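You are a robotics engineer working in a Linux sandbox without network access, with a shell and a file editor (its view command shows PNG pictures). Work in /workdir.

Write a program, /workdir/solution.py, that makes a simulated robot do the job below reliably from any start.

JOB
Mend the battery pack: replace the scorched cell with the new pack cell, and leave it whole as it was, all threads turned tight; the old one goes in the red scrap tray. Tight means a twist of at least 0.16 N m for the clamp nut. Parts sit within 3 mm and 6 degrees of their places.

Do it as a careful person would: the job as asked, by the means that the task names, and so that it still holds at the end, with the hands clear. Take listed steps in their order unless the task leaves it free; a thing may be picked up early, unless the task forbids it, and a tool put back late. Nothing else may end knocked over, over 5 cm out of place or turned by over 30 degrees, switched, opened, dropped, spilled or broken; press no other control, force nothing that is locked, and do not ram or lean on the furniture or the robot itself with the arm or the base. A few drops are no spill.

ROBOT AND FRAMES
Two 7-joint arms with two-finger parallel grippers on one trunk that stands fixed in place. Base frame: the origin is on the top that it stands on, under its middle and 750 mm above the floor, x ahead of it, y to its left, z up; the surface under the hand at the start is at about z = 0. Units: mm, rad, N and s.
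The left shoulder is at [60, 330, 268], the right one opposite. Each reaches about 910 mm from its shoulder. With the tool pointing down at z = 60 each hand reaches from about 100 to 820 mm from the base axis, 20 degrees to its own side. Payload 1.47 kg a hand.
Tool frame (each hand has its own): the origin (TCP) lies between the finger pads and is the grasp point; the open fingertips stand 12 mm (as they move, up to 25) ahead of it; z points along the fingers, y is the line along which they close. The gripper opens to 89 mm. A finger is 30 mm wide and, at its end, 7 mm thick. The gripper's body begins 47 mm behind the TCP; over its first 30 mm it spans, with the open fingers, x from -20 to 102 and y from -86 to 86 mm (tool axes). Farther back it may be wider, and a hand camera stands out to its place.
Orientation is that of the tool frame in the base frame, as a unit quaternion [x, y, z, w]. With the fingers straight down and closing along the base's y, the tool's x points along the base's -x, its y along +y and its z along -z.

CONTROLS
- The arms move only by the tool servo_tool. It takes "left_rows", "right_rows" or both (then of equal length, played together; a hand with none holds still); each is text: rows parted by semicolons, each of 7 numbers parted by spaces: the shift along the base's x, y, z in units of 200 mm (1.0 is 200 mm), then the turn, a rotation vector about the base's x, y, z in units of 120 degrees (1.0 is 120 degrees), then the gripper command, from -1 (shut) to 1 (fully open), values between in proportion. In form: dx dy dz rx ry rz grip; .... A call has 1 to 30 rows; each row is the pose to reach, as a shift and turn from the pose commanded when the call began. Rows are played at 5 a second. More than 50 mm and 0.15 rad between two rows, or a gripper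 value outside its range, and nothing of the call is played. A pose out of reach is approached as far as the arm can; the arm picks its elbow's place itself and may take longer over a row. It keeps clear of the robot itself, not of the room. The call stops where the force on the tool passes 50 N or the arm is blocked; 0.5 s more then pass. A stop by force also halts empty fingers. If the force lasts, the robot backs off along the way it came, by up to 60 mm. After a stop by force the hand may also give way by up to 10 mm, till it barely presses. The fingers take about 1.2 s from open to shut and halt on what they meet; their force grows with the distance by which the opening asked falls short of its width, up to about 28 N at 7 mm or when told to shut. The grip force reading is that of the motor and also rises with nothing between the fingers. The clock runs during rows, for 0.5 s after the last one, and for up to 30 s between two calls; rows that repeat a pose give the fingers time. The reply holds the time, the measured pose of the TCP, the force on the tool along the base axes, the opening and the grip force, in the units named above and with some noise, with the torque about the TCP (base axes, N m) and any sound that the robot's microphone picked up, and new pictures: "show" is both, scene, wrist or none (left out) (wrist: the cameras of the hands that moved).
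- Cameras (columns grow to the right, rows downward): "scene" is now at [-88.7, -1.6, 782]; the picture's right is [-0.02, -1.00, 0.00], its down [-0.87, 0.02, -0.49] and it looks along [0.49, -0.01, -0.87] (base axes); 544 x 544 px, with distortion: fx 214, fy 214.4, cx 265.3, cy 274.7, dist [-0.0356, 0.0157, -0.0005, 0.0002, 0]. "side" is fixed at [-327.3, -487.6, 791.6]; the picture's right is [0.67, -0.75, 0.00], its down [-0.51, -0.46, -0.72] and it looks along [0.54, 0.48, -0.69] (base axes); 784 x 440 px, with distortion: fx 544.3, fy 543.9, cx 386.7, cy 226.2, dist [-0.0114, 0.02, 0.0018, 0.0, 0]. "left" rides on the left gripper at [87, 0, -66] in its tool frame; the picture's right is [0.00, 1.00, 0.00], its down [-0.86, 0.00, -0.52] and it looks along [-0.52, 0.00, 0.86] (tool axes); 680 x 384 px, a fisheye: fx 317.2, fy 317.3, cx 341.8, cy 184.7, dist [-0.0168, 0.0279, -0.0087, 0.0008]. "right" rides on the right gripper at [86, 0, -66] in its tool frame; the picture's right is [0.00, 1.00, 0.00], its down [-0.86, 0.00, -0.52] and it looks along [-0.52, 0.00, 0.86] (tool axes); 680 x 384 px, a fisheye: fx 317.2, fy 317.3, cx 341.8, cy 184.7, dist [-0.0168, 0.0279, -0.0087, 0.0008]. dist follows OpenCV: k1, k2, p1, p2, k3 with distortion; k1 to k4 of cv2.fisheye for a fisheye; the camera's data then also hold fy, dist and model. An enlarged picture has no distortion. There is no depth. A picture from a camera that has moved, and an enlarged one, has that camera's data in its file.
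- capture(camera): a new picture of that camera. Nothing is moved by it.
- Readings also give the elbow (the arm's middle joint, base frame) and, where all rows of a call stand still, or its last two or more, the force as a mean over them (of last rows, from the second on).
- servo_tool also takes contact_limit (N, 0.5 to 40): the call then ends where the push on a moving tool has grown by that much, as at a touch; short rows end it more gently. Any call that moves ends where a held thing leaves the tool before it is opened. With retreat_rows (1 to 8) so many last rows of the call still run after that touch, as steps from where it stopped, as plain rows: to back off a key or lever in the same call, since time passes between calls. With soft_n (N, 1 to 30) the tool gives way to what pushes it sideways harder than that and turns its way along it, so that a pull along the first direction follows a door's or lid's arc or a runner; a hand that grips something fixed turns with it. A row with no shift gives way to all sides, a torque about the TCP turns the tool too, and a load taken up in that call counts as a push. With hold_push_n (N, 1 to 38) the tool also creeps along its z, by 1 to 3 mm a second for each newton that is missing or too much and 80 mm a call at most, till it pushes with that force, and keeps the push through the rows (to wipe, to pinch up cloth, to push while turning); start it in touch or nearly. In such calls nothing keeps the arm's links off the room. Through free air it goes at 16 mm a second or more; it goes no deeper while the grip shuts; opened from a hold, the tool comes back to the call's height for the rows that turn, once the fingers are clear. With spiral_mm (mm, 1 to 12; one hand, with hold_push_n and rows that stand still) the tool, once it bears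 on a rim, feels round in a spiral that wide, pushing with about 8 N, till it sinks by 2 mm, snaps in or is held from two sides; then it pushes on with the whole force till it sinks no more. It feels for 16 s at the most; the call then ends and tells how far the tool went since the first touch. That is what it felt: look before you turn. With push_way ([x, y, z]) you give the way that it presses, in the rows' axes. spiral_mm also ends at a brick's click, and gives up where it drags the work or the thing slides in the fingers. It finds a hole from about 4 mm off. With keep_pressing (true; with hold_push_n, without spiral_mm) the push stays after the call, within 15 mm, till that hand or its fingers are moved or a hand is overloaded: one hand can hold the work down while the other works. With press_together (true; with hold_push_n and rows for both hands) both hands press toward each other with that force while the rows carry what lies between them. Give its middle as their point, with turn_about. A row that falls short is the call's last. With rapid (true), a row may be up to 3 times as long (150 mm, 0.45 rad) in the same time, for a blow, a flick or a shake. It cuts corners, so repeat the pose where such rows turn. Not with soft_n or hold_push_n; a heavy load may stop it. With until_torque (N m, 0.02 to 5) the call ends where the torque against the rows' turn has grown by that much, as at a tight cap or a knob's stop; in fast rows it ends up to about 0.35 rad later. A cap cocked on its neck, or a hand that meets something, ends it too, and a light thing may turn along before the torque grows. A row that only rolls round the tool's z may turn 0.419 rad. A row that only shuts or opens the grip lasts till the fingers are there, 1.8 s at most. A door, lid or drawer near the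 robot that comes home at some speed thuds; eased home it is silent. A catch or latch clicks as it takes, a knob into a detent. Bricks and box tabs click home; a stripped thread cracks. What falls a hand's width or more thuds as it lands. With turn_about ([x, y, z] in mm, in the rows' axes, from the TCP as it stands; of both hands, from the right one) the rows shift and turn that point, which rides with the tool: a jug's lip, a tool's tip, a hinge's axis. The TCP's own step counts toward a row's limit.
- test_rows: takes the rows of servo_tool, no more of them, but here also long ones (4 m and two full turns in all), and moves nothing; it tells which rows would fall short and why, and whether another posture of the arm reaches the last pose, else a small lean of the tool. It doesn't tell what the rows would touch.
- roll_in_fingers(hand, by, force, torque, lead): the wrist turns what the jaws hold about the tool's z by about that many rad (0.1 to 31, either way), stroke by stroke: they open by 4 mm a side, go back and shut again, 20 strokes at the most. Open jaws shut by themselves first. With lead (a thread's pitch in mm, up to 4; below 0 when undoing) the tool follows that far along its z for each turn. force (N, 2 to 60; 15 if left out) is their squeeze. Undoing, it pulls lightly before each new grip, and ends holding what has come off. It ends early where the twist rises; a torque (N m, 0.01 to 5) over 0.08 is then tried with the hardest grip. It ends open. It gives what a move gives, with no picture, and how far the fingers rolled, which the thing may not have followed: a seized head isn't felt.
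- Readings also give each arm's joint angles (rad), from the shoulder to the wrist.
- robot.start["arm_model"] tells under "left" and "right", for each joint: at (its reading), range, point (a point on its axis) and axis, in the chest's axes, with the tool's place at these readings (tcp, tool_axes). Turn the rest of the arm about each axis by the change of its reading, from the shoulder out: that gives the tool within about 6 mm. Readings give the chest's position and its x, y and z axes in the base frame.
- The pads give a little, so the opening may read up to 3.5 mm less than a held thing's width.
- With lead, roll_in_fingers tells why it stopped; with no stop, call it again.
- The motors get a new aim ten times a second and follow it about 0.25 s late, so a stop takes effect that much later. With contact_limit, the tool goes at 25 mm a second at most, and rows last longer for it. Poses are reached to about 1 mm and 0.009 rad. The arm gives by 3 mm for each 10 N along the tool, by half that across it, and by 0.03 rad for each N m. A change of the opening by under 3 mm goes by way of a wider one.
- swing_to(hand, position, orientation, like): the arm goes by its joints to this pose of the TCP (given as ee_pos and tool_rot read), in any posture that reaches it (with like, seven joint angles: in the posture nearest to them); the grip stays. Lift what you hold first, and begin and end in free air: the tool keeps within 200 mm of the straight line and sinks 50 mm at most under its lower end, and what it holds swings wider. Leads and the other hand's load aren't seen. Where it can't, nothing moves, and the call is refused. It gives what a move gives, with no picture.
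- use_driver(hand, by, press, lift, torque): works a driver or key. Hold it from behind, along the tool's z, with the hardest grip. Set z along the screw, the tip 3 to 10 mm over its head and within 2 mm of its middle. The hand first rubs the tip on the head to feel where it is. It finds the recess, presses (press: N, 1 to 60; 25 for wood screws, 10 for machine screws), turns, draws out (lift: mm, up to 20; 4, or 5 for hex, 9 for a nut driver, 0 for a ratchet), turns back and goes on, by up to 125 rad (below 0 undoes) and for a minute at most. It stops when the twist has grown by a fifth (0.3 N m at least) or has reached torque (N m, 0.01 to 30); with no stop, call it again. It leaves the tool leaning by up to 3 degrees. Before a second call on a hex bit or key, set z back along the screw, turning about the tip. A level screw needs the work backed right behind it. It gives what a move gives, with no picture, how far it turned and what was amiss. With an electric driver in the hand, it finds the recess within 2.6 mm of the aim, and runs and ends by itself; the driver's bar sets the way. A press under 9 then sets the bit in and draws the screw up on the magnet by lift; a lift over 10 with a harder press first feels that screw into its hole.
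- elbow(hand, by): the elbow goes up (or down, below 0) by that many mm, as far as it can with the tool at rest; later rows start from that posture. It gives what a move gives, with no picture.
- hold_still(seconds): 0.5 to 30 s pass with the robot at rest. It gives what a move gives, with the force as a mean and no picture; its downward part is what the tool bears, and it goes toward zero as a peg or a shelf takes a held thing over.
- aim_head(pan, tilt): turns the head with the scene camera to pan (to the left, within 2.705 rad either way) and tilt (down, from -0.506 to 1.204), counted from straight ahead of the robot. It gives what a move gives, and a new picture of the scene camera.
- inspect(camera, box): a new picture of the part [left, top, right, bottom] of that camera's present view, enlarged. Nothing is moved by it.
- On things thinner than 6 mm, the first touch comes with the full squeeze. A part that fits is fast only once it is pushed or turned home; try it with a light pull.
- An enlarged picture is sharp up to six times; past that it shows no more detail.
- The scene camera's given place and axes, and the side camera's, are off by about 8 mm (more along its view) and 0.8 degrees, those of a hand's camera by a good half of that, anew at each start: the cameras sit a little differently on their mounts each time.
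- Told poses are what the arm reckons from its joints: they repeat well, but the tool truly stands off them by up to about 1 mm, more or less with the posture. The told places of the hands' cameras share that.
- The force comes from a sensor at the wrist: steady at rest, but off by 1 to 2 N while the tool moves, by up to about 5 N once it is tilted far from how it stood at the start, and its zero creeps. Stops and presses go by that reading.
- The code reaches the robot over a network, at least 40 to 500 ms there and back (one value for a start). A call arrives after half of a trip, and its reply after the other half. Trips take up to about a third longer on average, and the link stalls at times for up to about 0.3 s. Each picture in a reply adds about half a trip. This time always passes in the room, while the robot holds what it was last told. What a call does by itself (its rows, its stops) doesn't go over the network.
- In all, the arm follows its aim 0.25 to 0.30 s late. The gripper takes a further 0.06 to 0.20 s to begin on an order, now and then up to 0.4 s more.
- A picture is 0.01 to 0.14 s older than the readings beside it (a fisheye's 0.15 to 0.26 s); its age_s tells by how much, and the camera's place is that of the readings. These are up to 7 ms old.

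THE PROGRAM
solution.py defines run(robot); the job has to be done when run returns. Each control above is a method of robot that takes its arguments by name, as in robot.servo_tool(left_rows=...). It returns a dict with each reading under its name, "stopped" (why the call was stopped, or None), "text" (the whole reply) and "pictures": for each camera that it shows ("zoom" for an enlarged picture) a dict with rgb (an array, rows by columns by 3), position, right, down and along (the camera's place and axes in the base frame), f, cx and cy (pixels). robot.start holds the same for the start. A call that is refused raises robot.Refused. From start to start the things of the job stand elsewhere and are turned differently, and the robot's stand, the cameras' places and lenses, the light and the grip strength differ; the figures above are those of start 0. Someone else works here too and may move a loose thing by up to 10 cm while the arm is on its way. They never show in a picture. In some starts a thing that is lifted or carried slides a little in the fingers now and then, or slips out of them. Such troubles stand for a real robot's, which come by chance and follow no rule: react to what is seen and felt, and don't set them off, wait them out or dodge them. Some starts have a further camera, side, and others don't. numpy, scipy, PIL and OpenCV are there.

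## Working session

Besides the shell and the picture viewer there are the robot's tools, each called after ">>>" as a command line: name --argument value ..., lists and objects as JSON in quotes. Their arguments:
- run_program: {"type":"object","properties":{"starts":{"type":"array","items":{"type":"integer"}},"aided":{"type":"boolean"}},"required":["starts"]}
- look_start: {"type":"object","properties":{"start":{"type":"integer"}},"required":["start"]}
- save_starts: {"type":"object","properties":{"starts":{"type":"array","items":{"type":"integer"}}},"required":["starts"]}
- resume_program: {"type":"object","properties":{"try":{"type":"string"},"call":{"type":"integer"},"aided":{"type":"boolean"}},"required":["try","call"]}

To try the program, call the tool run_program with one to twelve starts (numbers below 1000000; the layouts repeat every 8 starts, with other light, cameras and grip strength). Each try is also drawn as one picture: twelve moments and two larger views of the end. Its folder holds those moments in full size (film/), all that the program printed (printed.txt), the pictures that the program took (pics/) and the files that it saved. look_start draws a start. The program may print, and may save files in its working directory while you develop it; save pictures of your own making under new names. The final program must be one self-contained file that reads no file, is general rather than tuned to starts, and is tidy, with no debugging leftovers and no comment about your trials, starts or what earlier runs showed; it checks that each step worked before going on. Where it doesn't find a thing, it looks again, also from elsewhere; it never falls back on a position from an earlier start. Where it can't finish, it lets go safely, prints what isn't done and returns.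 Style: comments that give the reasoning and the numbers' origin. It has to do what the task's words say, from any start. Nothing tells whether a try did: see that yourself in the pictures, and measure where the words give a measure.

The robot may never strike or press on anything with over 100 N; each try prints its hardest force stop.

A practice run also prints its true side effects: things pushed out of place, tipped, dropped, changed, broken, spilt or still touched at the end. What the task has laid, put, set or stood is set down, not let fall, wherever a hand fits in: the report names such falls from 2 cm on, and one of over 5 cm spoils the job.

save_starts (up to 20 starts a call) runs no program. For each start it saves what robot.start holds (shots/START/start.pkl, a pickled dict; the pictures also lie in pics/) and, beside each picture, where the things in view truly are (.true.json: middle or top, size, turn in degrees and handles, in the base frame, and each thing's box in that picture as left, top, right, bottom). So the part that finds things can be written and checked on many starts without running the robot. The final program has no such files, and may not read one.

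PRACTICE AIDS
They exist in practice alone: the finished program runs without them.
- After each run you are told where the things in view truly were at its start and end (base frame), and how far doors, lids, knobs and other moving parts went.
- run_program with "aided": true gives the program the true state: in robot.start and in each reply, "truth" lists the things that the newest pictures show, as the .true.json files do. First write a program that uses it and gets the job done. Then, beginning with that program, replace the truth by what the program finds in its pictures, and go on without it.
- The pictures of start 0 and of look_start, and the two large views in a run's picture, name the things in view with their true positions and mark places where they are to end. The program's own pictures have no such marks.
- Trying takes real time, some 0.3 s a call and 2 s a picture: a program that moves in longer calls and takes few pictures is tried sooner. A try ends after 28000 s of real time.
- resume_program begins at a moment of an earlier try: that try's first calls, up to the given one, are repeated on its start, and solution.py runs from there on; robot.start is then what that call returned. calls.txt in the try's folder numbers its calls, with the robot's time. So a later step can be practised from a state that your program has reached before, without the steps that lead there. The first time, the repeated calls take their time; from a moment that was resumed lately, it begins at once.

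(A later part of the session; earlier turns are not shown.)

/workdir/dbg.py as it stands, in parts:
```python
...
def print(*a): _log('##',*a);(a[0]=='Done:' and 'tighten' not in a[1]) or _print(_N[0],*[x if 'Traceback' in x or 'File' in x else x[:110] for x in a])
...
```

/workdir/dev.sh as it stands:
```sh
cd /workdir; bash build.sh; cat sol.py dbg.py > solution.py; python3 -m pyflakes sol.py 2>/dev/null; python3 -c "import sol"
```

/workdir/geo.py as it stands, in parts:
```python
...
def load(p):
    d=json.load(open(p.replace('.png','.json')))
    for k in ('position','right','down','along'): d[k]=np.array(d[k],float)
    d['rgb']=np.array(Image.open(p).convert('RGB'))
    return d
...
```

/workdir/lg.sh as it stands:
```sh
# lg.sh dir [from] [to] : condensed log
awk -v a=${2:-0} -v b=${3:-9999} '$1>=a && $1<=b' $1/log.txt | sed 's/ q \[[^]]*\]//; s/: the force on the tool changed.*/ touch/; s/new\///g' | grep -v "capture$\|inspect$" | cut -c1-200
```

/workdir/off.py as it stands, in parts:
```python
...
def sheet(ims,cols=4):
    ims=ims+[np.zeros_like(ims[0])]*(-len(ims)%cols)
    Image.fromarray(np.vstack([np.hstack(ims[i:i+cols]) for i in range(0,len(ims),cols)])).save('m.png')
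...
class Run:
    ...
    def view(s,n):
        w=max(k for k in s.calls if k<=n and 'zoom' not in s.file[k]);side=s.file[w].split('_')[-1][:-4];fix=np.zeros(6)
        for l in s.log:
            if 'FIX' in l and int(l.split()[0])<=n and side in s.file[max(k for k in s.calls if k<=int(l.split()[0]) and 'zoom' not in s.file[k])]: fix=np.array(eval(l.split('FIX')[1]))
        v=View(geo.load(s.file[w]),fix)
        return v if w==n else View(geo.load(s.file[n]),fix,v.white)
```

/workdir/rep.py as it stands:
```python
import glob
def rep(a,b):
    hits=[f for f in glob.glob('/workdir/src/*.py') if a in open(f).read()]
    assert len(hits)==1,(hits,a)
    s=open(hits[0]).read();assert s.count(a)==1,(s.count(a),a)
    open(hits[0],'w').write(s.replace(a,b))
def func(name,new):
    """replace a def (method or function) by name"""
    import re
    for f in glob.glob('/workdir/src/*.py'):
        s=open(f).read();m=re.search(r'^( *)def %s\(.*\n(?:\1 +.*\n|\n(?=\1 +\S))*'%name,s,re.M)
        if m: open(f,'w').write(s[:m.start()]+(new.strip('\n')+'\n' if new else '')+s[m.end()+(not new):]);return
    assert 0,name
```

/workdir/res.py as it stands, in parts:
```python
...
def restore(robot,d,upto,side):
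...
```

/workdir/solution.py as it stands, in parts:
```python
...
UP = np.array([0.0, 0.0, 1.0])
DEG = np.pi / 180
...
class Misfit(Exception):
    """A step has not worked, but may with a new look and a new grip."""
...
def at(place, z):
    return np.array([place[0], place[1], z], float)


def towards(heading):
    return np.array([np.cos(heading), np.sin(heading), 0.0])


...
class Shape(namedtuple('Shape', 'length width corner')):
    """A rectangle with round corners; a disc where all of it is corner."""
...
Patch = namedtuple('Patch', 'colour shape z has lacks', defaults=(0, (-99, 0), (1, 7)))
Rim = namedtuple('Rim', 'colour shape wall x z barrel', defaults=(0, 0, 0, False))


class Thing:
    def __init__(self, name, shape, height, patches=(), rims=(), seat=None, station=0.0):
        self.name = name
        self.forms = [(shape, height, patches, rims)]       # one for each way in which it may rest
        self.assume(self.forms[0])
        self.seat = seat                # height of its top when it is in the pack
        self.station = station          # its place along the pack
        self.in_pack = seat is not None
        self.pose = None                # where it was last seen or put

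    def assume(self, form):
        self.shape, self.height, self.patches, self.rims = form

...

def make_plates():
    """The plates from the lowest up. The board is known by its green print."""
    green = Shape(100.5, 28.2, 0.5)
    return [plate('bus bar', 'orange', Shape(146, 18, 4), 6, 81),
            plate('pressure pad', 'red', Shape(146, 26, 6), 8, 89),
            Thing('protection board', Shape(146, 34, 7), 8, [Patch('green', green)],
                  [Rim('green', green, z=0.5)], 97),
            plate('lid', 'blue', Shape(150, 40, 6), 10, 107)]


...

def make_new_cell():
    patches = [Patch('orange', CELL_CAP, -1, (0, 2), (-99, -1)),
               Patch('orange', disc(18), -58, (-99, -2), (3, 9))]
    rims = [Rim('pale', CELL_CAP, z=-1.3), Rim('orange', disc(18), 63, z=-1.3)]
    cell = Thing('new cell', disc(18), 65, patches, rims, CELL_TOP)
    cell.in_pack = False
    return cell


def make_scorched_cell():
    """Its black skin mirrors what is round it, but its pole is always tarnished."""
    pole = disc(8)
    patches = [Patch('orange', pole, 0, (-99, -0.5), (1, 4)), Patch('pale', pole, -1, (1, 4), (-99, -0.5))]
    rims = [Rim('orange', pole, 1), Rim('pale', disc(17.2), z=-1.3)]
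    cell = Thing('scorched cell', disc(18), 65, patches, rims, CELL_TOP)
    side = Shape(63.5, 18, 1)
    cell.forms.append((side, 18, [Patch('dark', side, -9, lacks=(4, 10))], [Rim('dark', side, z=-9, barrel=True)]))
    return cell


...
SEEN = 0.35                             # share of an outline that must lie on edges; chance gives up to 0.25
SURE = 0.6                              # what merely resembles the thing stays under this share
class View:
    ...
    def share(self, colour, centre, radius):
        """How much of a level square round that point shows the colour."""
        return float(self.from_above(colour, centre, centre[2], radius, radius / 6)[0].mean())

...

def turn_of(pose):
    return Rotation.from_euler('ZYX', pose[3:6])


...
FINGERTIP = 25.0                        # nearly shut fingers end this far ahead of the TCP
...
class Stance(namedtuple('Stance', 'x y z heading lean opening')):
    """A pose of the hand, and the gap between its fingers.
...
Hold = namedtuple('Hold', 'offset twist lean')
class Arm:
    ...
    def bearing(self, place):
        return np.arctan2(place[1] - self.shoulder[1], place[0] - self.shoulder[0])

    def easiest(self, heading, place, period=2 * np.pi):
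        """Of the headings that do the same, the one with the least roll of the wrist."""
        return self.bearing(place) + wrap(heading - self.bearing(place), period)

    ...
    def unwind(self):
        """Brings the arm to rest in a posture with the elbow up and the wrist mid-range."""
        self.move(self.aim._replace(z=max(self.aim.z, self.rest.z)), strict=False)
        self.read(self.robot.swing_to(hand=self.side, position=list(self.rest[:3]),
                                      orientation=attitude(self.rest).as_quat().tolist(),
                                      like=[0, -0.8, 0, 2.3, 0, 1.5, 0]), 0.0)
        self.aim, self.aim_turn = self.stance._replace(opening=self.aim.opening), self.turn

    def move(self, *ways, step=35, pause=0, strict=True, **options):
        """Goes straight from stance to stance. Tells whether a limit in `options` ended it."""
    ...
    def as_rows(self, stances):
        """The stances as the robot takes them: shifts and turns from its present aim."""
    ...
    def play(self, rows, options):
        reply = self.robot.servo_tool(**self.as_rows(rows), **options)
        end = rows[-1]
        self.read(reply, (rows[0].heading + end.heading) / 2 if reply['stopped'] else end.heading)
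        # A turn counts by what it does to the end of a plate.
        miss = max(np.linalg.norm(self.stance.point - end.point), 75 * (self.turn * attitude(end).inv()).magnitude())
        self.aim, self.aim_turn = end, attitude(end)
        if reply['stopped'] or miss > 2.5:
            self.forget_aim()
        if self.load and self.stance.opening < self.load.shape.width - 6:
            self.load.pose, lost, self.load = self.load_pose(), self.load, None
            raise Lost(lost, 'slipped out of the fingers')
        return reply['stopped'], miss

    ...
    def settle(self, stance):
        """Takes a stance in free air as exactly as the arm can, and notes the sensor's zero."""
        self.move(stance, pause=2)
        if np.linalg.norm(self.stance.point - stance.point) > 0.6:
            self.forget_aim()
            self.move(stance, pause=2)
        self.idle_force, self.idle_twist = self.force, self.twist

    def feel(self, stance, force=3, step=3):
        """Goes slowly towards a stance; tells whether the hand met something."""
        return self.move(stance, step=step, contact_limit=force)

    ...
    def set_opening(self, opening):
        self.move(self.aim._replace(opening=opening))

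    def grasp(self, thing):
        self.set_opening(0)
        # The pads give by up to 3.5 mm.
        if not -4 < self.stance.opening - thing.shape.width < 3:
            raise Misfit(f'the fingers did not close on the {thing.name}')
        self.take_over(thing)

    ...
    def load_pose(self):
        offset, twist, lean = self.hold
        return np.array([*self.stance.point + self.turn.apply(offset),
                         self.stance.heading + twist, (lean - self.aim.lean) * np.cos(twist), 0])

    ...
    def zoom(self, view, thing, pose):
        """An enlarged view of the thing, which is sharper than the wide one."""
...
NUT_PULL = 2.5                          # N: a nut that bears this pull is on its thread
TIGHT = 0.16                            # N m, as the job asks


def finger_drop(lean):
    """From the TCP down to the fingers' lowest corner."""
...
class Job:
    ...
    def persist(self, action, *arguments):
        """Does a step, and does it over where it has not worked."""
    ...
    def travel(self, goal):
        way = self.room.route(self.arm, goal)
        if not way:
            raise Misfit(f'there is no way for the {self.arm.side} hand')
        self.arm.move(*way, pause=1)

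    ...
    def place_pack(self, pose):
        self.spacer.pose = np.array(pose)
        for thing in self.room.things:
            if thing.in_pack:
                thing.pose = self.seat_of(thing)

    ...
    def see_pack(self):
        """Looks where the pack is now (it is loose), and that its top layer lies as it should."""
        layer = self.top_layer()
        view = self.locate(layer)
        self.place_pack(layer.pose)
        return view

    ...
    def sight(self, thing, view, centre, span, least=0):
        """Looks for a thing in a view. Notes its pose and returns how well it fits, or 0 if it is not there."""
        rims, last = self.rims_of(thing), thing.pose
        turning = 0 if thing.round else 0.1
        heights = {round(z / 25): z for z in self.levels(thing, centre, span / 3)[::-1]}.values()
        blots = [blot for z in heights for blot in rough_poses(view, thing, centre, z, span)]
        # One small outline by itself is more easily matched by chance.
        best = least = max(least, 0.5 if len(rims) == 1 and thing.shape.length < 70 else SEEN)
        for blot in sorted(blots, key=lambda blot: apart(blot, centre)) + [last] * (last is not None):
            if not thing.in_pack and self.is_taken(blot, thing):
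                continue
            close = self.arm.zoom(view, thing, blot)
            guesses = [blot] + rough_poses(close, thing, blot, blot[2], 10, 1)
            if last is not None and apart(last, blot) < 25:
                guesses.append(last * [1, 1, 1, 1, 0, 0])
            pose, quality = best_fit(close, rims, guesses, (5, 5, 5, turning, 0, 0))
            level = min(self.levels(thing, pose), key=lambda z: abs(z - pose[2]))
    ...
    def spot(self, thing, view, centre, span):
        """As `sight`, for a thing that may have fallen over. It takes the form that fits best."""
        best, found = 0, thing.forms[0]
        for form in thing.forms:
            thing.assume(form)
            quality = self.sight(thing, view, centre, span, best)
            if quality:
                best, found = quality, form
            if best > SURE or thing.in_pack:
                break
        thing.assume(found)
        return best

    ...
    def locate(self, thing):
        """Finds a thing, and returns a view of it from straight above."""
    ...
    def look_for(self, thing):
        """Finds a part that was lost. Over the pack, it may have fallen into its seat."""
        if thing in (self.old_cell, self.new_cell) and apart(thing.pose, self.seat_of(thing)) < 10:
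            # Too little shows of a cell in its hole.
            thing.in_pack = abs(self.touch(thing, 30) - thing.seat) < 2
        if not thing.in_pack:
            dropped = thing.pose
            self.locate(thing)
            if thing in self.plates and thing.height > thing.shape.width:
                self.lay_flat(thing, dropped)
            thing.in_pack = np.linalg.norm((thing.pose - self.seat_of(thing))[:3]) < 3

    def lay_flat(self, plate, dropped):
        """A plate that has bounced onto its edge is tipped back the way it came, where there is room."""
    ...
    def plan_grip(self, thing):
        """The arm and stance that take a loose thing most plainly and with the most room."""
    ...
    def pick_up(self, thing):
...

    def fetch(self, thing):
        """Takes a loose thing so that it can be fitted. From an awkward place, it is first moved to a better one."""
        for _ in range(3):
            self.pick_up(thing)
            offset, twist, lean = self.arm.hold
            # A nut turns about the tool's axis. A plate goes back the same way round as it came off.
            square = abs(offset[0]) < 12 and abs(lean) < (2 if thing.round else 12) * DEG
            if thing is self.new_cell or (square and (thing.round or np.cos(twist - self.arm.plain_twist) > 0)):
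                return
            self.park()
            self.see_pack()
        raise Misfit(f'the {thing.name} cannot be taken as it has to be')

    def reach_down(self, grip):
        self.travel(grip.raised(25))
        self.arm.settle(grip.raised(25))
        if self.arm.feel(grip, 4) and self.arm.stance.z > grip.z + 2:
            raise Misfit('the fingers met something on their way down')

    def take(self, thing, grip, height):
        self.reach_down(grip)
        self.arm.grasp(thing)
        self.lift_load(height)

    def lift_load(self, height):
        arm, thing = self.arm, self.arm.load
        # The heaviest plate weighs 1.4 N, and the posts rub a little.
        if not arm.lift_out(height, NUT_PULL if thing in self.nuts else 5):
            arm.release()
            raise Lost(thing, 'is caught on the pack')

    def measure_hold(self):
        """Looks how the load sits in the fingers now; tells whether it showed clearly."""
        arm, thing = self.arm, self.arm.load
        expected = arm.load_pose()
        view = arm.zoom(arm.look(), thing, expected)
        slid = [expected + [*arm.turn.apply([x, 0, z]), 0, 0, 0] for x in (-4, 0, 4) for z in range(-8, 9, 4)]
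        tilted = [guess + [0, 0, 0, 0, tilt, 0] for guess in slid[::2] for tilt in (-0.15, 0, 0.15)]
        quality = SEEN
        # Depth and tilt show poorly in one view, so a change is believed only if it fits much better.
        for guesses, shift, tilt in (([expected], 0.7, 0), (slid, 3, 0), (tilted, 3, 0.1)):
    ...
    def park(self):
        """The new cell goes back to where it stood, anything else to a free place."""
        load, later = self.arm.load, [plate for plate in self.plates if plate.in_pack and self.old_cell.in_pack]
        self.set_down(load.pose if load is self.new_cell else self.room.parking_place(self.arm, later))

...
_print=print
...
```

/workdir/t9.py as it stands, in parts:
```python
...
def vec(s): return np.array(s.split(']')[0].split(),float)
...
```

```bash
cd /workdir; cp -r src src_bak42; cat > e.py <<'EOF'
from rep import *
func('lay_flat','')
rep('''            dropped = thing.pose
            self.locate(thing)
            if thing in self.plates and thing.height > thing.shape.width:
                self.lay_flat(thing, dropped)
''','''            thing.fallen = True
            self.locate(thing)
''')
rep("if best > SURE or thing.in_pack:","if best > SURE or thing.in_pack or not thing.fallen:")
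rep('''        self.forms = [(shape, height, patches, rims)]       # one for each way in which it may rest
''','''        self.forms = [Form(shape, height, patches, rims)]
''')
rep('''        self.pose = None                # where it was last seen or put
''','''        self.fallen = False             # only then can it have any but its first form
        self.pose = None                # where it was last seen or put
''')
rep("self.shape, self.height, self.patches, self.rims = form","self.shape, self.height, self.patches, self.rims, self.tipped = form")
rep('''Rim = namedtuple('Rim', 'colour shape wall x z barrel', defaults=(0, 0, 0, False))
''','''Rim = namedtuple('Rim', 'colour shape wall x z barrel', defaults=(0, 0, 0, False))
# A way in which a thing may rest, `tipped` over by so many degrees.
Form = namedtuple('Form', 'shape height patches rims tipped', defaults=(0,))
''')
func('plate','''
def on_edge(plate, colour):
    (length, width, corner), height = plate.shape, plate.height
    edge = Shape(length - corner, height, 1)
    return Form(edge, width, [Patch(colour, edge, -3, lacks=(9, 15))], [Rim(colour, edge, width)], 90)


def make_plate(name, colour, shape, height, seat):
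    plate = Thing(name, shape, height, [Patch(colour, shape)], [Rim(colour, shape, 6)], seat)
    plate.forms.append(on_edge(plate, colour))
    return plate


def make_board():
    """It is black, with a green print on top."""
    shape, green = Shape(146, 34, 7), Shape(100.5, 28.2, 0.5)
    board = Thing('protection board', shape, 8, [Patch('green', green)], [Rim('green', green, z=0.5)], 97)
    board.forms += [on_edge(board, 'dark'), Form(shape, 11, [Patch('dark', shape)], [Rim('dark', shape, 8)], 180)]
    return board
''')
func('make_plates','''
def make_plates():
    """From the lowest up."""
    return [make_plate('bus bar', 'orange', Shape(146, 18, 4), 6, 81),
            make_plate('pressure pad', 'red', Shape(146, 26, 6), 8, 89),
            make_board(),
            make_plate('lid', 'blue', Shape(150, 40, 6), 10, 107)]
''')
rep('''    cell.forms.append((side, 18, [Patch('dark', side, -9, lacks=(4, 10))], [Rim('dark', side, z=-9, barrel=True)]))
''','''    cell.forms.append(lying_cell('dark'))
''')
rep('''    side = Shape(63.5, 18, 1)
''','')
rep('''def make_new_cell():
''','''def lying_cell(colour):
    side = Shape(63.5, 18, 1)
    return Form(side, 18, [Patch(colour, side, -9, lacks=(4, 10))], [Rim(colour, side, z=-9, barrel=True)], 90)


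def make_new_cell():
''')
func('fetch','''
    def fetch(self, thing):
        """Takes a loose thing so that it can be fitted. From an awkward place, it is first moved to a better one."""
        for _ in range(5):
            self.pick_up(thing)
            offset, twist, lean = self.arm.hold
            # A nut turns about the tool's axis. A plate goes back the same way round as it came off.
            square = abs(offset[0]) < 12 and abs(lean) < (2 if thing.round else 12) * DEG
            if square and thing.tipped:
                self.turn_over(thing)
            elif thing is self.new_cell or (square and (thing.round or np.cos(twist - self.arm.plain_twist) > 0)):
                return
            self.park()
            self.see_pack()
        raise Misfit(f'the {thing.name} cannot be taken as it has to be')

    def turn_over(self, plate):
        """Rights a plate. Held on end, it is taken by the other hand and turned between the opened fingers."""
        arm, helper = self.arm, self.arms[self.arm is self.arms[0]]
        place = MEETING * [1, np.sign(helper.shoulder[1]), 1]
        heading, (offset, twist, lean), flat = arm.bearing(place), arm.hold, plate.forms[0]
        level = Stance(*place, heading, lean + np.pi / 2, 0)
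        self.travel(level._replace(lean=0))
        # The helper closes across the plate's thickness.
        after = helper.easiest(heading + np.pi / 2, place, np.pi)
        before = helper.easiest(after + plate.tipped * DEG, place, 2 * plate.tipped * DEG)
        waiting = helper.rest._replace(z=MEETING[2] + 135, opening=40)
        try:
            arm.settle(level)
            middle = arm.load_pose()[:3] + plate.height / 2 * towards(heading)
            grip = Stance(*middle + (flat.shape.length / 2 + FINGERTIP - 20) * UP, before, 0, waiting.opening)
            helper.move(waiting, grip._replace(z=waiting.z), pause=2)
            met = helper.feel(grip, 4)
            helper.set_opening(0)
            if met or abs(helper.stance.opening - flat.height) > 3.5:
                raise Misfit(f'the {helper.side} hand did not get hold of the {plate.name}')
            plate.pose, arm.load = at(middle, 0).tolist() + [plate.pose[3], 0, 0], None
            plate.assume(flat)
            depth = FINGERTIP + 1.3 - flat.height
            arm.set_opening(flat.shape.width + 25)
            helper.move(helper.aim._replace(heading=after), pause=1)
            arm.move(Stance(*middle - (depth + flat.height / 2) * towards(heading), *arm.aim[3:]), pause=1)
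            arm.set_opening(0)
            arm.load, arm.hold = plate, Hold(depth * UP, twist, lean)
        finally:
            helper.set_opening(waiting.opening)
            helper.move(helper.aim._replace(z=waiting.z), waiting, helper.rest)
            arm.move(level._replace(lean=0))
''')
rep('''            plate.pose, arm.load = at(middle, 0).tolist() + [plate.pose[3], 0, 0], None
''','''            arm.load = None
''')
rep('''TIGHT = 0.16                            # N m, as the job asks
''','''TIGHT = 0.16                            # N m, as the job asks
# A level hand reaches this far to the other arm's side, and clears the pack and the leaflet.
MEETING = np.array([230.0, 110.0, 340.0])
''')
EOF
python3 e.py; bash dev.sh
cat > x9.py <<'EOF'
def _run(robot):
    j=restore(robot,'041_start67',390,1);b=j.plates[3];j.old_cell.in_pack=False;j.new_cell.in_pack=True;j.new_cell.station=-13;j.place_pack(j.spacer.pose)
    b.pose=np.array([117,-40,165,1.47,0,0])
    j.look_for(b);j.pick_up(b);j.park();j.pick_up(b);j.turn_over(b);j.park();j.pick_up(b);j.measure_hold();b.tipped=180;j.turn_over(b);j.park();j.pick_up(b);j.measure_hold()
EOF
cat res.py x9.py >> solution.py
```

```text
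(no output)
```

>>> resume_program --try "041_start67" --call 392 --aided true

```text
start 67: the program ran to its end; ended at 1126 s after 131 calls; force stops 0; side effects: pack lid is still touched; picture: runs/043_start67/film.png
truly, at the start (base frame, mm): battery pack base middle [108.0, -10.0, 59.0], turned -89.0 degrees; pack cell middle [107.0, 29.0, 42.0], turned -89.0 degrees; pack cell middle [108.0, 3.0, 42.0], turned -89.0 degrees; pack cell middle [201.0, 337.0, 37.0], turned -112.0 degrees; pack cell middle [109.0, -49.0, 42.0], turned -89.0 degrees; cell spacer middle [108.0, -10.0, 60.0], turned -89.0 degrees; copper bus bar middle [108.0, -10.0, 78.0], turned -89.0 degrees; pressure pad middle [108.0, -10.0, 85.0], turned -89.0 degrees; protection board middle [108.0, -10.0, 94.0], turned -89.0 degrees; pack lid middle [108.0, -10.0, 102.0], turned -89.0 degrees; clamp nut middle [106.0, 54.0, 114.0], turned -89.0 degrees; clamp nut middle [110.0, -74.0, 114.0], turned -89.0 degrees; scorched cell middle [108.0, -23.0, 42.0], turned -89.0 degrees; red scrap tray top [204.0, -347.0, 4.0], turned -64.0 degrees; cloth tray middle [543.0, -255.0, 11.0], turned -90.0 degrees; leaflet middle [301.0, -9.0, 133.0], turned -89.0 degrees
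truly, at the end (base frame, mm): battery pack base middle [106.0, -8.0, 59.0], turned -88.0 degrees; pack cell middle [104.0, 31.0, 43.0], turned -88.0 degrees; pack cell middle [105.0, 5.0, 43.0], turned -88.0 degrees; pack cell middle [107.0, -21.0, 43.0], turned -166.0 degrees; pack cell middle [107.0, -47.0, 43.0], turned -87.0 degrees; cell spacer middle [105.0, -8.0, 60.0], turned -88.0 degrees; copper bus bar middle [106.0, -8.0, 78.0], turned -88.0 degrees; pressure pad middle [106.0, -8.0, 85.0], turned -88.0 degrees; protection board middle [105.0, -8.0, 95.0], turned -88.0 degrees; pack lid middle [311.0, -329.0, 40.0], turned 91.0 degrees; clamp nut middle [228.0, -510.0, 8.0], turned 83.0 degrees; clamp nut middle [516.0, -476.0, 8.0], turned -102.0 degrees; scorched cell middle [203.0, -347.0, 37.0], turned -178.0 degrees; red scrap tray top [204.0, -347.0, 4.0], turned -64.0 degrees; scrap tray middle [204.0, -347.0, 13.0], turned -64.0 degrees; cloth tray middle [543.0, -255.0, 11.0], turned -90.0 degrees
```

```bash
cd /workdir; bash lg.sh runs/043_start67 | grep "turn_over\|HOLD\|SIGHT lid \[\|grasp\|feel\|leant\|thud" | sed 's/_run\///' | cut -c1-150 | head -60
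cat > t24.py <<'EOF'
from off import *
r=Run('runs/043_start67')
ks=[int(l.split()[0]) for l in r.log if 'HOLD' in l or 'SIGHT lid [' in l];T={int(l.split()[0]):l.split()[-1] for l in r.log if 'HOLD' in l or 'SIGHT lid [' in l}
a=[k for k in ks if int(T[k])>170][-4:];b=[k for k in ks if int(T[k])<10][-4:];print(a,b)
sheet([cv2.resize(np.array(Image.open(r.file[k]).convert('RGB')),(360,360)) for k in a+b],4)
EOF
python3 t24.py
```

```text
13 t888 SIGHT lid [159.7 -65.57 40. 71.75 0. ] 0.19 0.59 0.00 0.00 0.00 ERR [-0.3 0.43 0. ] -0.3 tilt 90
17 t898 SIGHT lid [160.41 -63.55 40. 71.85 0. ] 0.74 0.78 0.47 0.53 0.69 ERR [0.41 2.45 0. ] -0.2 tilt 90
21 t903 SIGHT lid [160.48 -63.99 40. 71.85 0. ] 0.76 0.76 0.42 0.74 0.65 ERR [0.48 2.01 0. ] -0.2 tilt 90
26 t908 SIGHT lid [160.21 -65.52 40. 71.87 0. ] 0.76 0.80 0.50 0.62 0.55 ERR [0.21 0.48 0. ] -0.1 tilt 90
29 t916 pick_up/take/reach_down/feel r [177.2 -13.9 53.9] f [ 1.6 0. -0.1] tq -0.05 w 17.1 g 0.0  
30 t918 pick_up/take/grasp/set_opening r [177.2 -13.9 53.9] f [ 1.07 -0.04 -0.34] tq -0.02 w 9.9 g 27.8  
38 t932 HOLD lid [-48.11 -0.66 33.89] [ -0.4 -20. ] 0.53 0.77 0.41 0.43 0.40 ERR [ 1.53 1.13 -1.08] 0.2 tilt 90
40 t938 park/set_down/feel r [ 311.6 -375.3 54.3] f [ 1. -0.1 0. ] tq 0.01 w 9.9 g 27.4 stopped in row 16 (right hand) touch
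46 t944 SIGHT lid [ 311.28 -320.74 40. -89.92 0. ] 0.64 0.76 0.59 0.09 0.36 ERR [ 1.28 -1.74 0. ] 0.1 tilt 90
50 t949 SIGHT lid [ 311.53 -320.56 40. 270.02 -0. ] 0.78 0.77 0.65 0.16 0.19 ERR [ 1.53 -1.56 0. ] 0.0 tilt 90
53 t956 pick_up/take/reach_down/feel r [ 311.6 -320.4 50. ] f [ 0.7 -0.1 -0.4] tq 0.0 w 23.9 g 0.0  
54 t958 pick_up/take/grasp/set_opening r [ 311.5 -320.4 49.9] f [ 0.78 -0.09 -0.39] tq 0.0 w 6.1 g 27.0  
58 t970 turn_over/travel r [230.1 110.3 339.5] f [ 1.12 0.2 -0.7 ] tq -0.01 w 6.1 g 27.3  
59 t974 turn_over/settle r [229.9 110.1 340.3] f [ 0.55 -0.1 0.31] tq 0.12 w 6.1 g 27.2  
60 t979 turn_over l [241. 137.9 474.7] f [ 0.31 -0.18 0.48] tq -0.02 w 39.5 g 0.1  
61 t984 turn_over/feel l [240.5 138.1 420.7] f [ 0.1 -0.3 0.7] tq -0.01 w 39.5 g 0.1  
62 t985 turn_over/set_opening l [239.3 138.6 420.4] f [-1.86 0.9 0.62] tq -0.01 w 9.9 g 28.2  
63 t988 turn_over/set_opening r [229.9 110.2 339.6] f [ 1.56 -0.04 0.17] tq 0.11 w 65.4 g 0.1  
64 t991 turn_over l [240.3 137.6 420.3] f [ 0.3 -0.1 0.6] tq -0.01 w 9.9 g 27.8  
65 t992 turn_over r [232.2 118.8 340.4] f [0.8 0.4 0.2] tq 0.11 w 65.4 g 0.1  
66 t995 turn_over/set_opening r [233.6 118.1 339.9] f [ 2.45 -0.44 0.23] tq 0.08 w 39.9 g 26.7  
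67 t996 turn_over/set_opening l [240.6 137.8 420.3] f [-0.34 -0.1 0.45] tq -0.02 w 39.5 g 0.1  
68 t1000 turn_over l [329.8 330.3 399.5] f [ 0.1 -0.2 0.2] tq -0.01 w 59.7 g 0.1  
69 t1003 turn_over r [229.9 109.9 340.1] f [ 0.7 0.2 -0.8] tq 0.0 w 39.9 g 27.3  
73 t1011 HOLD lid [-1.05 -0.33 16.04] [-0. 0.] 0.59 0.64 0.40 0.39 0.64 ERR [ 0.97 -0.14 0.06] -0.7 tilt 179
75 t1017 park/set_down/feel r [ 311.8 -330.4 26.8] f [0.5 0.2 0. ] tq -0.02 w 39.9 g 27.0 stopped in row 15 (right hand) touch
80 t1022 SIGHT lid [ 312.68 -328.74 10. 270.25 -0. ] 0.72 0.87 0.85 0.87 0.80 ERR [1.68 0.26 0. ] -0.8 tilt 180
85 t1025 SIGHT lid [ 312.73 -328.75 10. 270.22 -0. ] 0.56 0.80 0.58 0.78 0.67 ERR [1.73 0.25 0. ] -0.8 tilt 180
88 t1033 pick_up/take/reach_down/feel r [ 311.9 -329.1 26. ] f [ 0.7 0.1 -0.4] tq -0.02 w 54.0 g 0.1  
89 t1035 pick_up/take/grasp/set_opening r [ 312.6 -329.3 26.2] f [ 0.64 0.23 -0.18] tq -0.01 w 39.9 g 27.4  
94 t1041 HOLD lid [-0.31 -0.39 16.48] [-0.03 0. ] 0.58 0.68 0.54 0.54 0.68 ERR [0.93 0.41 0.02] -0.7 tilt 180
95 t1049 turn_over/travel r [230.3 110. 340.3] f [ 0.77 0.39 -0.84] tq -0.01 w 39.9 g 27.4  
96 t1053 turn_over/settle r [229.9 109.8 339.5] f [ 0.49 -0.09 0.23] tq 0.07 w 39.9 g 27.3  
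97 t1060 turn_over l [239.9 137.1 475.1] f [0.5 0. 0.5] tq -0.01 w 39.5 g 0.1  
98 t1062 turn_over l [236.9 129.8 474.8] f [ 0.06 -0.47 0.81] tq -0.01 w 39.5 g 0.0  
99 t1066 turn_over/feel l [237.4 129.9 419.2] f [0.3 0. 0.6] tq 0.0 w 39.5 g 0.0  
100 t1068 turn_over/set_opening l [237.3 129.8 419.1] f [ 0.34 -0.31 0.73] tq 0.0 w 9.9 g 27.7  
101 t1070 turn_over/set_opening r [229.9 110. 339.5] f [ 0.57 0.49 -0.03] tq 0.08 w 65.0 g 0.1  
102 t1076 turn_over l [237.1 130. 418.7] f [ 0. -0.2 0.6] tq -0.02 w 9.9 g 27.9  
103 t1077 turn_over r [229.1 109.8 339.5] f [0.7 0.2 0.1] tq 0.08 w 65.4 g 0.0  
104 t1080 turn_over/set_opening r [232.1 108.4 339.2] f [ 2.51 -1.28 0.37] tq -0.03 w 39.9 g 27.1  
105 t1081 turn_over/set_opening l [237.2 129.8 419. ] f [-0.46 0.43 0.37] tq -0.01 w 39.5 g 0.1  
106 t1084 turn_over l [329.9 330.7 399.7] f [ 0.3 -0.5 0.5] tq 0.0 w 59.7 g 0.0  
107 t1088 turn_over r [227.4 110.8 339.9] f [ 0.6 0.2 -1.4] tq -0.02 w 39.9 g 26.9  
111 t1096 HOLD lid [-0.7 -0.48 20.15] [-0.09 0. ] 0.54 0.95 0.50 0.50 0.94 ERR [ 1.38 0.14 -2.85] 0.1 tilt 1
113 t1102 park/set_down/feel r [ 311.4 -330. 29.6] f [ 0.7 0.3 -0.3] tq -0.02 w 39.9 g 27.1 stopped in row 15 (right hand) touch
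118 t1107 SIGHT lid [ 311.94 -329.36 10. 270.04 -0. ] 0.99 0.99 0.99 1.00 ERR [0.94 0.64 0. ] 0.0 tilt 0
122 t1110 SIGHT lid [ 312. -329.48 10. 269.97 -0. ] 1.00 1.00 1.00 0.99 ERR [1. 0.52 0. ] -0.0 tilt 0
125 t1117 pick_up/take/reach_down/feel r [ 312. -329.7 27. ] f [ 0.5 -0.1 -0.5] tq -0.01 w 54.0 g 0.1  
126 t1119 pick_up/take/grasp/set_opening r [ 312.2 -329.7 27.1] f [ 0.5 0.07 -0.32] tq -0.02 w 39.9 g 27.6  
131 t1125 HOLD lid [-0.08 -0.74 17.38] [0.06 0. ] 0.92 0.98 0.97 0.25 0.98 ERR [ 1.14 -0.17 -0.78] -0.8 tilt 0
[73, 80, 85, 94] [111, 118, 122, 131]
```

View /workdir/m.png

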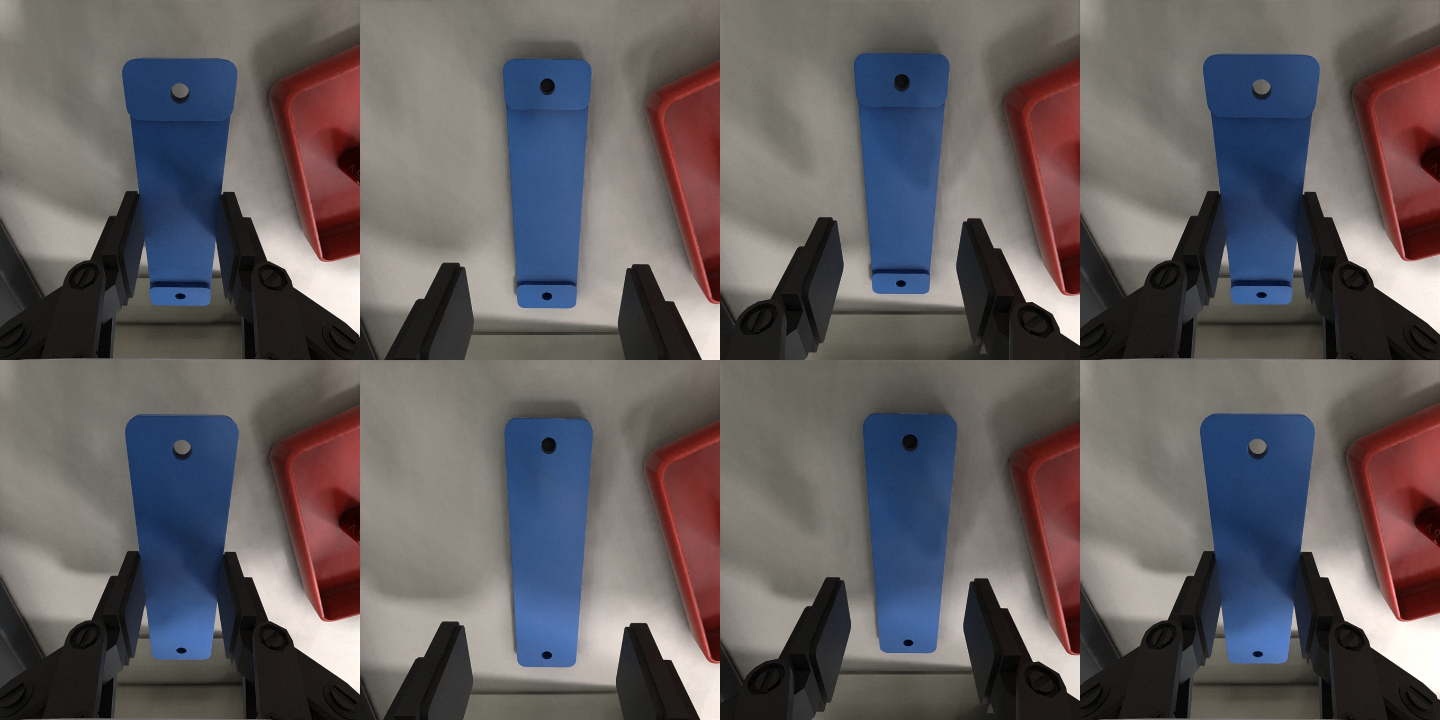

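```bash
cd /workdir; cat > e.py <<'EOF'
from rep import *
rep('''        # The pads give by up to 3.5 mm.
        if not -4 < self.stance.opening - thing.shape.width < 3:''','''        # The pads give by up to 3.5 mm, and the lid is 4 mm thinner in its middle.
        if not -5 < self.stance.opening - thing.shape.width < 3:''')
rep("self.stance.opening < self.load.shape.width - 6:\n            self.load.pose","self.stance.opening < max(self.load.shape.width - 6, 3):\n            self.load.pose")
rep('''def turn_of(pose):''','''def shows_feet(view, pose):
    """Whether the lid lies face down: the inner wall of its far foot then shows as a band across it."""
    turn = turn_of(pose)
    far = -np.sign(turn.inv().apply(view.origin - pose[:3])[0])
    shades = np.array([np.mean([view.share('dark', pose[:3] + turn.apply([far * x, y, 0]), 0.7)
                                for y in (-13, -10, -7, 7, 10, 13)]) for x in range(42, 61)])
    before, after = shades[4:-4] - shades[:-8], shades[4:-4] - shades[8:]
    # The edge of a shadow differs from one side only. 0.05 is a tenth in brightness.
    return bool(np.any((before * after > 0) & (np.minimum(abs(before), abs(after)) > 0.05)))


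def turn_of(pose):''')
rep('''        self.locate(thing)
        arm, grip = self.plan_grip(thing)
''','''        view = self.locate(thing)
        if thing is self.plates[-1] and thing.fallen and not thing.tipped:
            thing.tipped = 180 * shows_feet(self.arm.zoom(view, thing, thing.pose), thing.pose)
        arm, grip = self.plan_grip(thing)
''')
EOF
python3 e.py; bash dev.sh
cat > t24.py <<'EOF'
from t9 import *
def band(view,pose):
    turn = turn_of(pose)
    far = -np.sign(turn.inv().apply(view.origin - pose[:3])[0])
    s = np.array([np.mean([view.share('dark', pose[:3] + turn.apply([far * x, y, 0]), 0.7) for y in (-13, -10, -7, 7, 10, 13)]) for x in range(42, 61)])
    b, a = s[4:-4] - s[:-8], s[4:-4] - s[8:]
    return ((a*b>0)*np.minimum(abs(a),abs(b))).max()
for d in ['runs/043_start67']+sorted(glob.glob('runs/041_*')+glob.glob('runs/029_*')+glob.glob('runs/039_*')):
    r=Run(d);o=[]
    for l in r.log:
        if 'SIGHT lid [' in l:
            p=vec(l.split('[')[1]);n=int(l.split()[0])
            if p[2]==10: o.append('%.3f'%band(r.view(n),np.array([*p[:3],p[3]*DEG,0,0])))
    print(d[-11:],' '.join(o))
EOF
python3 t24.py
cat > x9.py <<'EOF'
def _run(robot):
    j=restore(robot,'041_start63',251,0);j.old_cell.in_pack=False;c=j.new_cell;c.station=-13
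    g=globals()['grips_on']
    globals()['grips_on']=lambda t,a,p:[x for x in g(t,a,p) if t is not c or x[1].lean<-39*DEG]
    j.persist(j.install,c)
    for b,t in ((j.plates[1],180),(j.plates[2],180)):
        j.pick_up(b);b.tipped=t;j.turn_over(b);j.park();b.fallen=True;j.locate(b)
    j.fetch(b)
EOF
cat res.py x9.py >> solution.py
```

```text
043_start67 0.338 0.363 0.000 0.000
029_start48 0.004
029_start49 0.002 0.002 0.005
029_start50 0.000 0.000 0.008
029_start51 0.001 0.000 0.002
029_start52 0.000
029_start53 0.005 0.009 0.000
029_start54 0.001 0.001 0.009
029_start55 0.003
039_start56 0.001 0.002 0.001
039_start57 0.004
039_start58 0.001 0.002 0.000
039_start59 0.002
041_start62 0.002 0.001 0.000
041_start63 0.002
041_start64 0.003 0.002 0.000
041_start65 0.002
041_start66 0.001 0.000 0.000
041_start67 0.001 0.002 0.000
041_start68 0.002 0.002 0.000
041_start69 0.001 0.002 0.000
```

>>> resume_program --try "041_start63" --call 251 --aided true

```text
start 63: the program ran to its end; ended at 840 s after 187 calls; force stops 0; side effects: pack guard is still touched; picture: runs/044_start63/film.png
truly, at the start (base frame, mm): battery pack base middle [125.0, 14.0, 59.0], turned -82.0 degrees; pack cell middle [120.0, 52.0, 42.0], turned -82.0 degrees; pack cell middle [123.0, 27.0, 42.0], turned -82.0 degrees; pack cell middle [170.0, 324.0, 37.0], turned -109.0 degrees; pack cell middle [130.0, -25.0, 42.0], turned -82.0 degrees; cell spacer middle [125.0, 14.0, 60.0], turned -82.0 degrees; copper bus bar middle [125.0, 14.0, 78.0], turned -82.0 degrees; pressure pad middle [125.0, 14.0, 85.0], turned -82.0 degrees; protection board middle [125.0, 14.0, 94.0], turned -82.0 degrees; pack lid middle [125.0, 14.0, 102.0], turned -82.0 degrees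; clamp nut middle [117.0, 77.0, 114.0], turned -82.0 degrees; clamp nut middle [133.0, -50.0, 114.0], turned -82.0 degrees; scorched cell middle [127.0, 1.0, 42.0], turned -82.0 degrees; red scrap tray top [223.0, -371.0, 4.0], turned -105.0 degrees; leaflet middle [318.0, 15.0, 133.0], turned -90.0 degrees; folded t-shirt middle [540.0, 98.0, 31.0], turned 1.0 degrees
truly, at the end (base frame, mm):
```

```bash
cd /workdir; bash lg.sh runs/044_start63 | grep "HOLD\|SIGHT p\|grasp\|insert/feel\|set_down/feel\|leant\|thud\|##\|TOUCH" | sed 's/_run\///' | cut -c1-140 | head -50
cat > t24.py <<'EOF'
from off import *
r=Run('runs/044_start63')
ks=[int(l.split()[0]) for l in r.log if 'SIGHT p' in l and '[' in l];print(ks)
sheet([cv2.resize(np.array(Image.open(r.file[k]).convert('RGB')),(300,300)) for k in ks[:10]],5)
EOF
python3 t24.py
```

```text
18 t520 install/fetch/pick_up/take/grasp/set_opening l [181.6 324.4 83.3] f [-0.28 0.1 0.3 ] tq -0.03 w 18.4 g 28.1  
24 t529 HOLD new cell [-0.09 0.62 17.7 ] [ 0. -40.] 0.33 0.62 0.06 0.06 0.21 ERR [0.07 0.17 0.81] 0.0 tilt 0
26 t538 install/insert/feel l [129. -9.2 143.5] f [ 0.2 0.1 -0.5] tq 0.02 w 18.4 g 27.6  
27 t544 install/insert/feel l [128.9 -9.8 92.6] f [0.2 0.2 0.4] tq 0.04 w 18.4 g 27.9 stopped in row 28 (left hand) touch
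34 t557 TOUCH new cell 74.0
44 t574 SIGHT pressure pad [ 371.87 -329.89 8. 89.81 0. ] 0.99 0.99 0.99 0.99 ERR [-0.13 -0.89 0. ] -0.2 tilt 0
48 t576 SIGHT pressure pad [ 371.86 -330.03 8. 89.81 0. ] 1.00 1.00 1.00 1.00 ERR [-0.14 -1.03 0. ] -0.2 tilt 0
53 t585 pick_up/take/grasp/set_opening r [ 372.6 -329.2 26.1] f [-0.22 0.52 0.37] tq -0.02 w 25.9 g 28.1  
74 t639 HOLD pressure pad [ 0.84 0.41 18.5 ] [-0.16 0. ] 0.88 0.89 0.72 0.71 0.89 ERR [-0.26 -0.99 -0.51] 0.0 tilt 179
76 t643 park/set_down/feel r [ 371.8 -330.7 28.1] f [-0.4 0.1 0.7] tq -0.01 w 25.9 g 28.2 stopped in row 14 (right hand) touch
81 t648 SIGHT pressure pad [ 371.39 -329.94 8. 89.84 0. ] 1.00 1.00 1.00 1.00 ERR [-0.61 -0.94 -2. ] -0.2 tilt 179
85 t656 SIGHT protection board [ 432.17 -533.63 8. 269.81 -0. ] 0.99 0.99 0.99 0.97 ERR [-0.83 0.37 -3. ] -0.2 tilt 0
89 t658 SIGHT protection board [ 432.02 -533.25 8. 270.09 -0. ] 0.95 0.95 0.97 0.98 ERR [-0.98 0.75 -3. ] 0.1 tilt 0
94 t667 pick_up/take/grasp/set_opening r [ 432.3 -532.9 26.3] f [-0.24 0.34 0.37] tq -0.03 w 34.0 g 28.3  
114 t720 HOLD protection board [ 0. 0. 18.3] [-0.31 0. ] 0.00 0.00 0.00 0.00 0.00 ERR [ -0.9 -12.3 32. ] 0.3 tilt 0
116 t725 park/set_down/feel r [ 432.5 -546.1 31.9] f [-0.7 0.5 0.4] tq -0.02 w 34.0 g 27.7 stopped in row 12 (right hand) touch
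121 t729 SIGHT protection board 0 0.00 0.00 0.00 0.00 0.00 0
125 t729 SIGHT protection board 0 0.23 0.42 0.15 0.29 0.14 0
126 t729 SIGHT protection board [ 432.48 -546.59 11. -89.56 0. ] 0.84 0.84 0.85 0.80 ERR [ -0.52 -12.59 0. ] 0.4 tilt 0
129 t733 SIGHT protection board 0 0.00 0.00 0.00 0.00 0.00 0
133 t733 SIGHT protection board 0 0.21 0.48 0.19 0.27 0.13 0
134 t733 SIGHT protection board [ 432.35 -546.6 11. 270.39 -0. ] 0.85 0.84 0.84 0.80 ERR [ -0.65 -12.6 0. ] 0.4 tilt 0
138 t737 SIGHT protection board [ 432.26 -546.12 11. 270.43 -0. ] 0.90 0.90 0.90 0.84 ERR [ -0.74 -12.12 0. ] 0.4 tilt 0
143 t746 fetch/pick_up/take/grasp/set_opening r [ 432.5 -545.5 26.7] f [0.11 0.61 0.22] tq -0.02 w 34.0 g 28.2  
163 t800 HOLD protection board [ 0.53 -0.08 14.57] [-0.11 0. ] 0.62 0.92 0.40 0.27 0.25 ERR [ -2.06 -11.83 35.93] 0.2 tilt 0
165 t805 fetch/park/set_down/feel r [ 431.1 -545.3 24.7] f [-0.2 0.7 -0.1] tq -0.03 w 34.0 g 27.8 stopped in row 14 (right hand) touch
175 t824 SIGHT protection board [ 431.09 -545.97 8. -90.51 -0. ] 0.98 0.98 1.00 1.00 ERR [ -1.91 -11.97 -3. ] -0.5 tilt 0
179 t826 SIGHT protection board [ 430.98 -545.82 8. 269.74 -0. ] 0.93 0.93 0.93 0.94 ERR [ -2.02 -11.82 -3. ] -0.3 tilt 0
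184 t835 fetch/pick_up/take/grasp/set_opening r [ 430.6 -546.5 27.1] f [-0.57 0.38 0.6 ] tq -0.03 w 34.0 g 28.1  
[44, 48, 81, 85, 89, 126, 134, 138, 175, 179]
```

View /workdir/m.png

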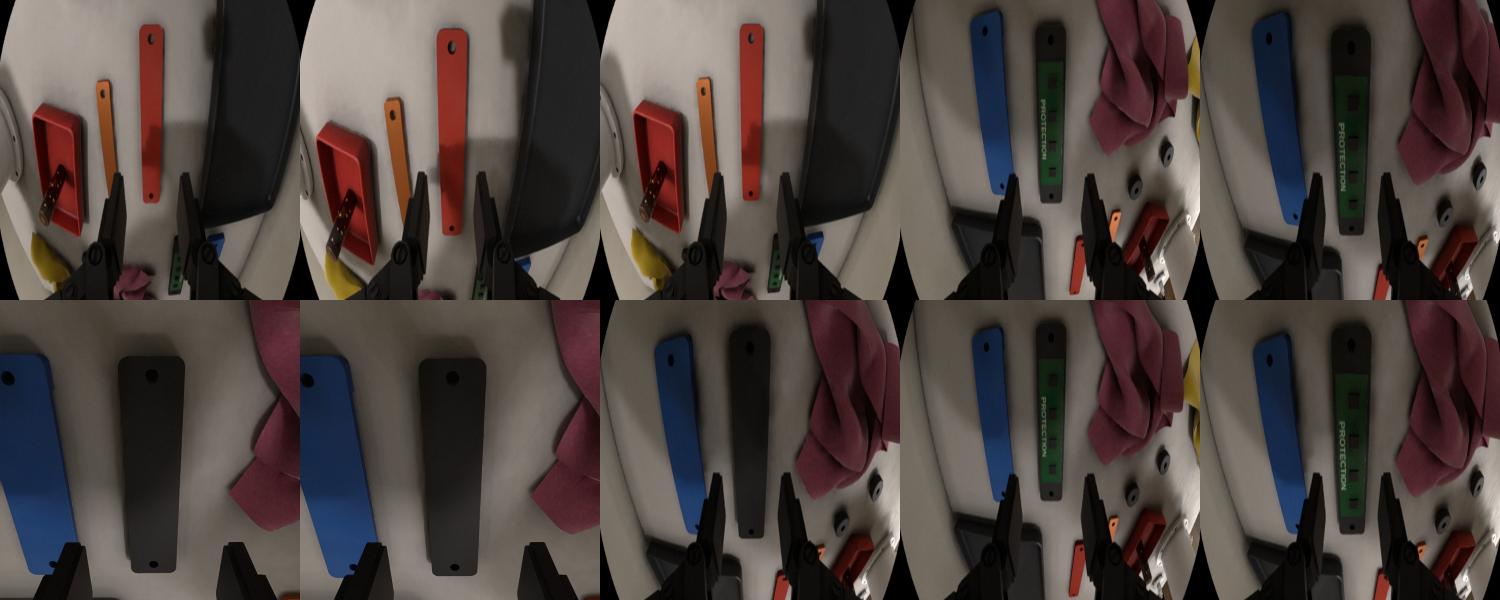

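```bash
cd /workdir; cp -r src src_bak44; cat > e.py <<'EOF'
from rep import *
rep('''        # One small outline by itself is more easily matched by chance.
        best = least = max(least, 0.5 if len(rims) == 1 and thing.shape.length < 70 else SEEN)
''','''        # One small or narrow outline by itself is more easily matched by chance.
        best = least = max(least, 0.5 if thing in self.nuts or thing.tipped else SEEN)
''')
EOF
python3 e.py; bash dev.sh
cat > x9.py <<'EOF'
def _run(robot):
    j=Job(robot)
    for a in j.arms: a.unwind()
    for a in j.arms:
        s=-np.sign(a.shoulder[1])
        for point in (90,100,110):
          for z in (370,):
            up=Stance(230,110*s,z,-s*(180-point)*DEG,0,20)
            a.move(up)
            t=robot.test_rows(**a.as_rows([up._replace(lean=-l*DEG) for l in range(10,101,10)]))['text'];_print(a.side,point,t[:230])
        a.move(a.rest)
EOF
cat res.py x9.py >> solution.py
```

```text
(no output)
```

>>> resume_program --try "041_start63" --call 251

```text
start 63: the program ran to its end; ended at 529 s after 18 calls; force stops 0; side effects: none; picture: runs/045_start63/film.png
truly, at the start (base frame, mm): battery pack base middle [125.0, 14.0, 59.0], turned -82.0 degrees; pack cell middle [120.0, 52.0, 42.0], turned -82.0 degrees; pack cell middle [123.0, 27.0, 42.0], turned -82.0 degrees; pack cell middle [170.0, 324.0, 37.0], turned -109.0 degrees; pack cell middle [130.0, -25.0, 42.0], turned -82.0 degrees; cell spacer middle [125.0, 14.0, 60.0], turned -82.0 degrees; copper bus bar middle [125.0, 14.0, 78.0], turned -82.0 degrees; pressure pad middle [125.0, 14.0, 85.0], turned -82.0 degrees; protection board middle [125.0, 14.0, 94.0], turned -82.0 degrees; pack lid middle [125.0, 14.0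, 102.0], turned -82.0 degrees; clamp nut middle [117.0, 77.0, 114.0], turned -82.0 degrees; clamp nut middle [133.0, -50.0, 114.0], turned -82.0 degrees; scorched cell middle [127.0, 1.0, 42.0], turned -82.0 degrees; red scrap tray top [223.0, -371.0, 4.0], turned -105.0 degrees; leaflet middle [318.0, 15.0, 133.0], turned -90.0 degrees; folded t-shirt middle [540.0, 98.0, 31.0], turned 1.0 degrees
truly, at the end (base frame, mm): battery pack base middle [125.0, 13.0, 59.0], turned -82.0 degrees; pack cell middle [120.0, 52.0, 43.0], turned -82.0 degrees; pack cell middle [123.0, 26.0, 43.0], turned -82.0 degrees; pack cell middle [170.0, 324.0, 37.0], turned -109.0 degrees; pack cell middle [130.0, -25.0, 43.0], turned -82.0 degrees; cell spacer middle [125.0, 13.0, 60.0], turned -82.0 degrees; copper bus bar middle [312.0, -365.0, 3.0], turned -90.0 degrees; pressure pad middle [372.0, -329.0, 4.0], turned -90.0 degrees; protection board middle [433.0, -534.0, 6.0], turned 90.0 degrees; pack lid middle [508.0, -546.0, 5.0], turned 90.0 degrees; clamp nut middle [228.0, -511.0, 8.0], turned 91.0 degrees; clamp nut middle [289.0, -474.0, 8.0], turned 91.0 degrees; scorched cell middle [222.0, -372.0, 37.0], turned 166.0 degrees; red scrap tray top [223.0, -371.0, 4.0], turned -105.0 degrees; dust blower middle [328.0, 335.0, 56.0], turned -85.0 degrees; leaflet middle [547.0, 445.0, 133.0], turned -90.0 degrees
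left 90 every row is in reach
left 100 every row is in reach
left 110 every row is in reach
right 90 every row is in reach
right 100 every row is in reach
right 110 every row is in reach
```

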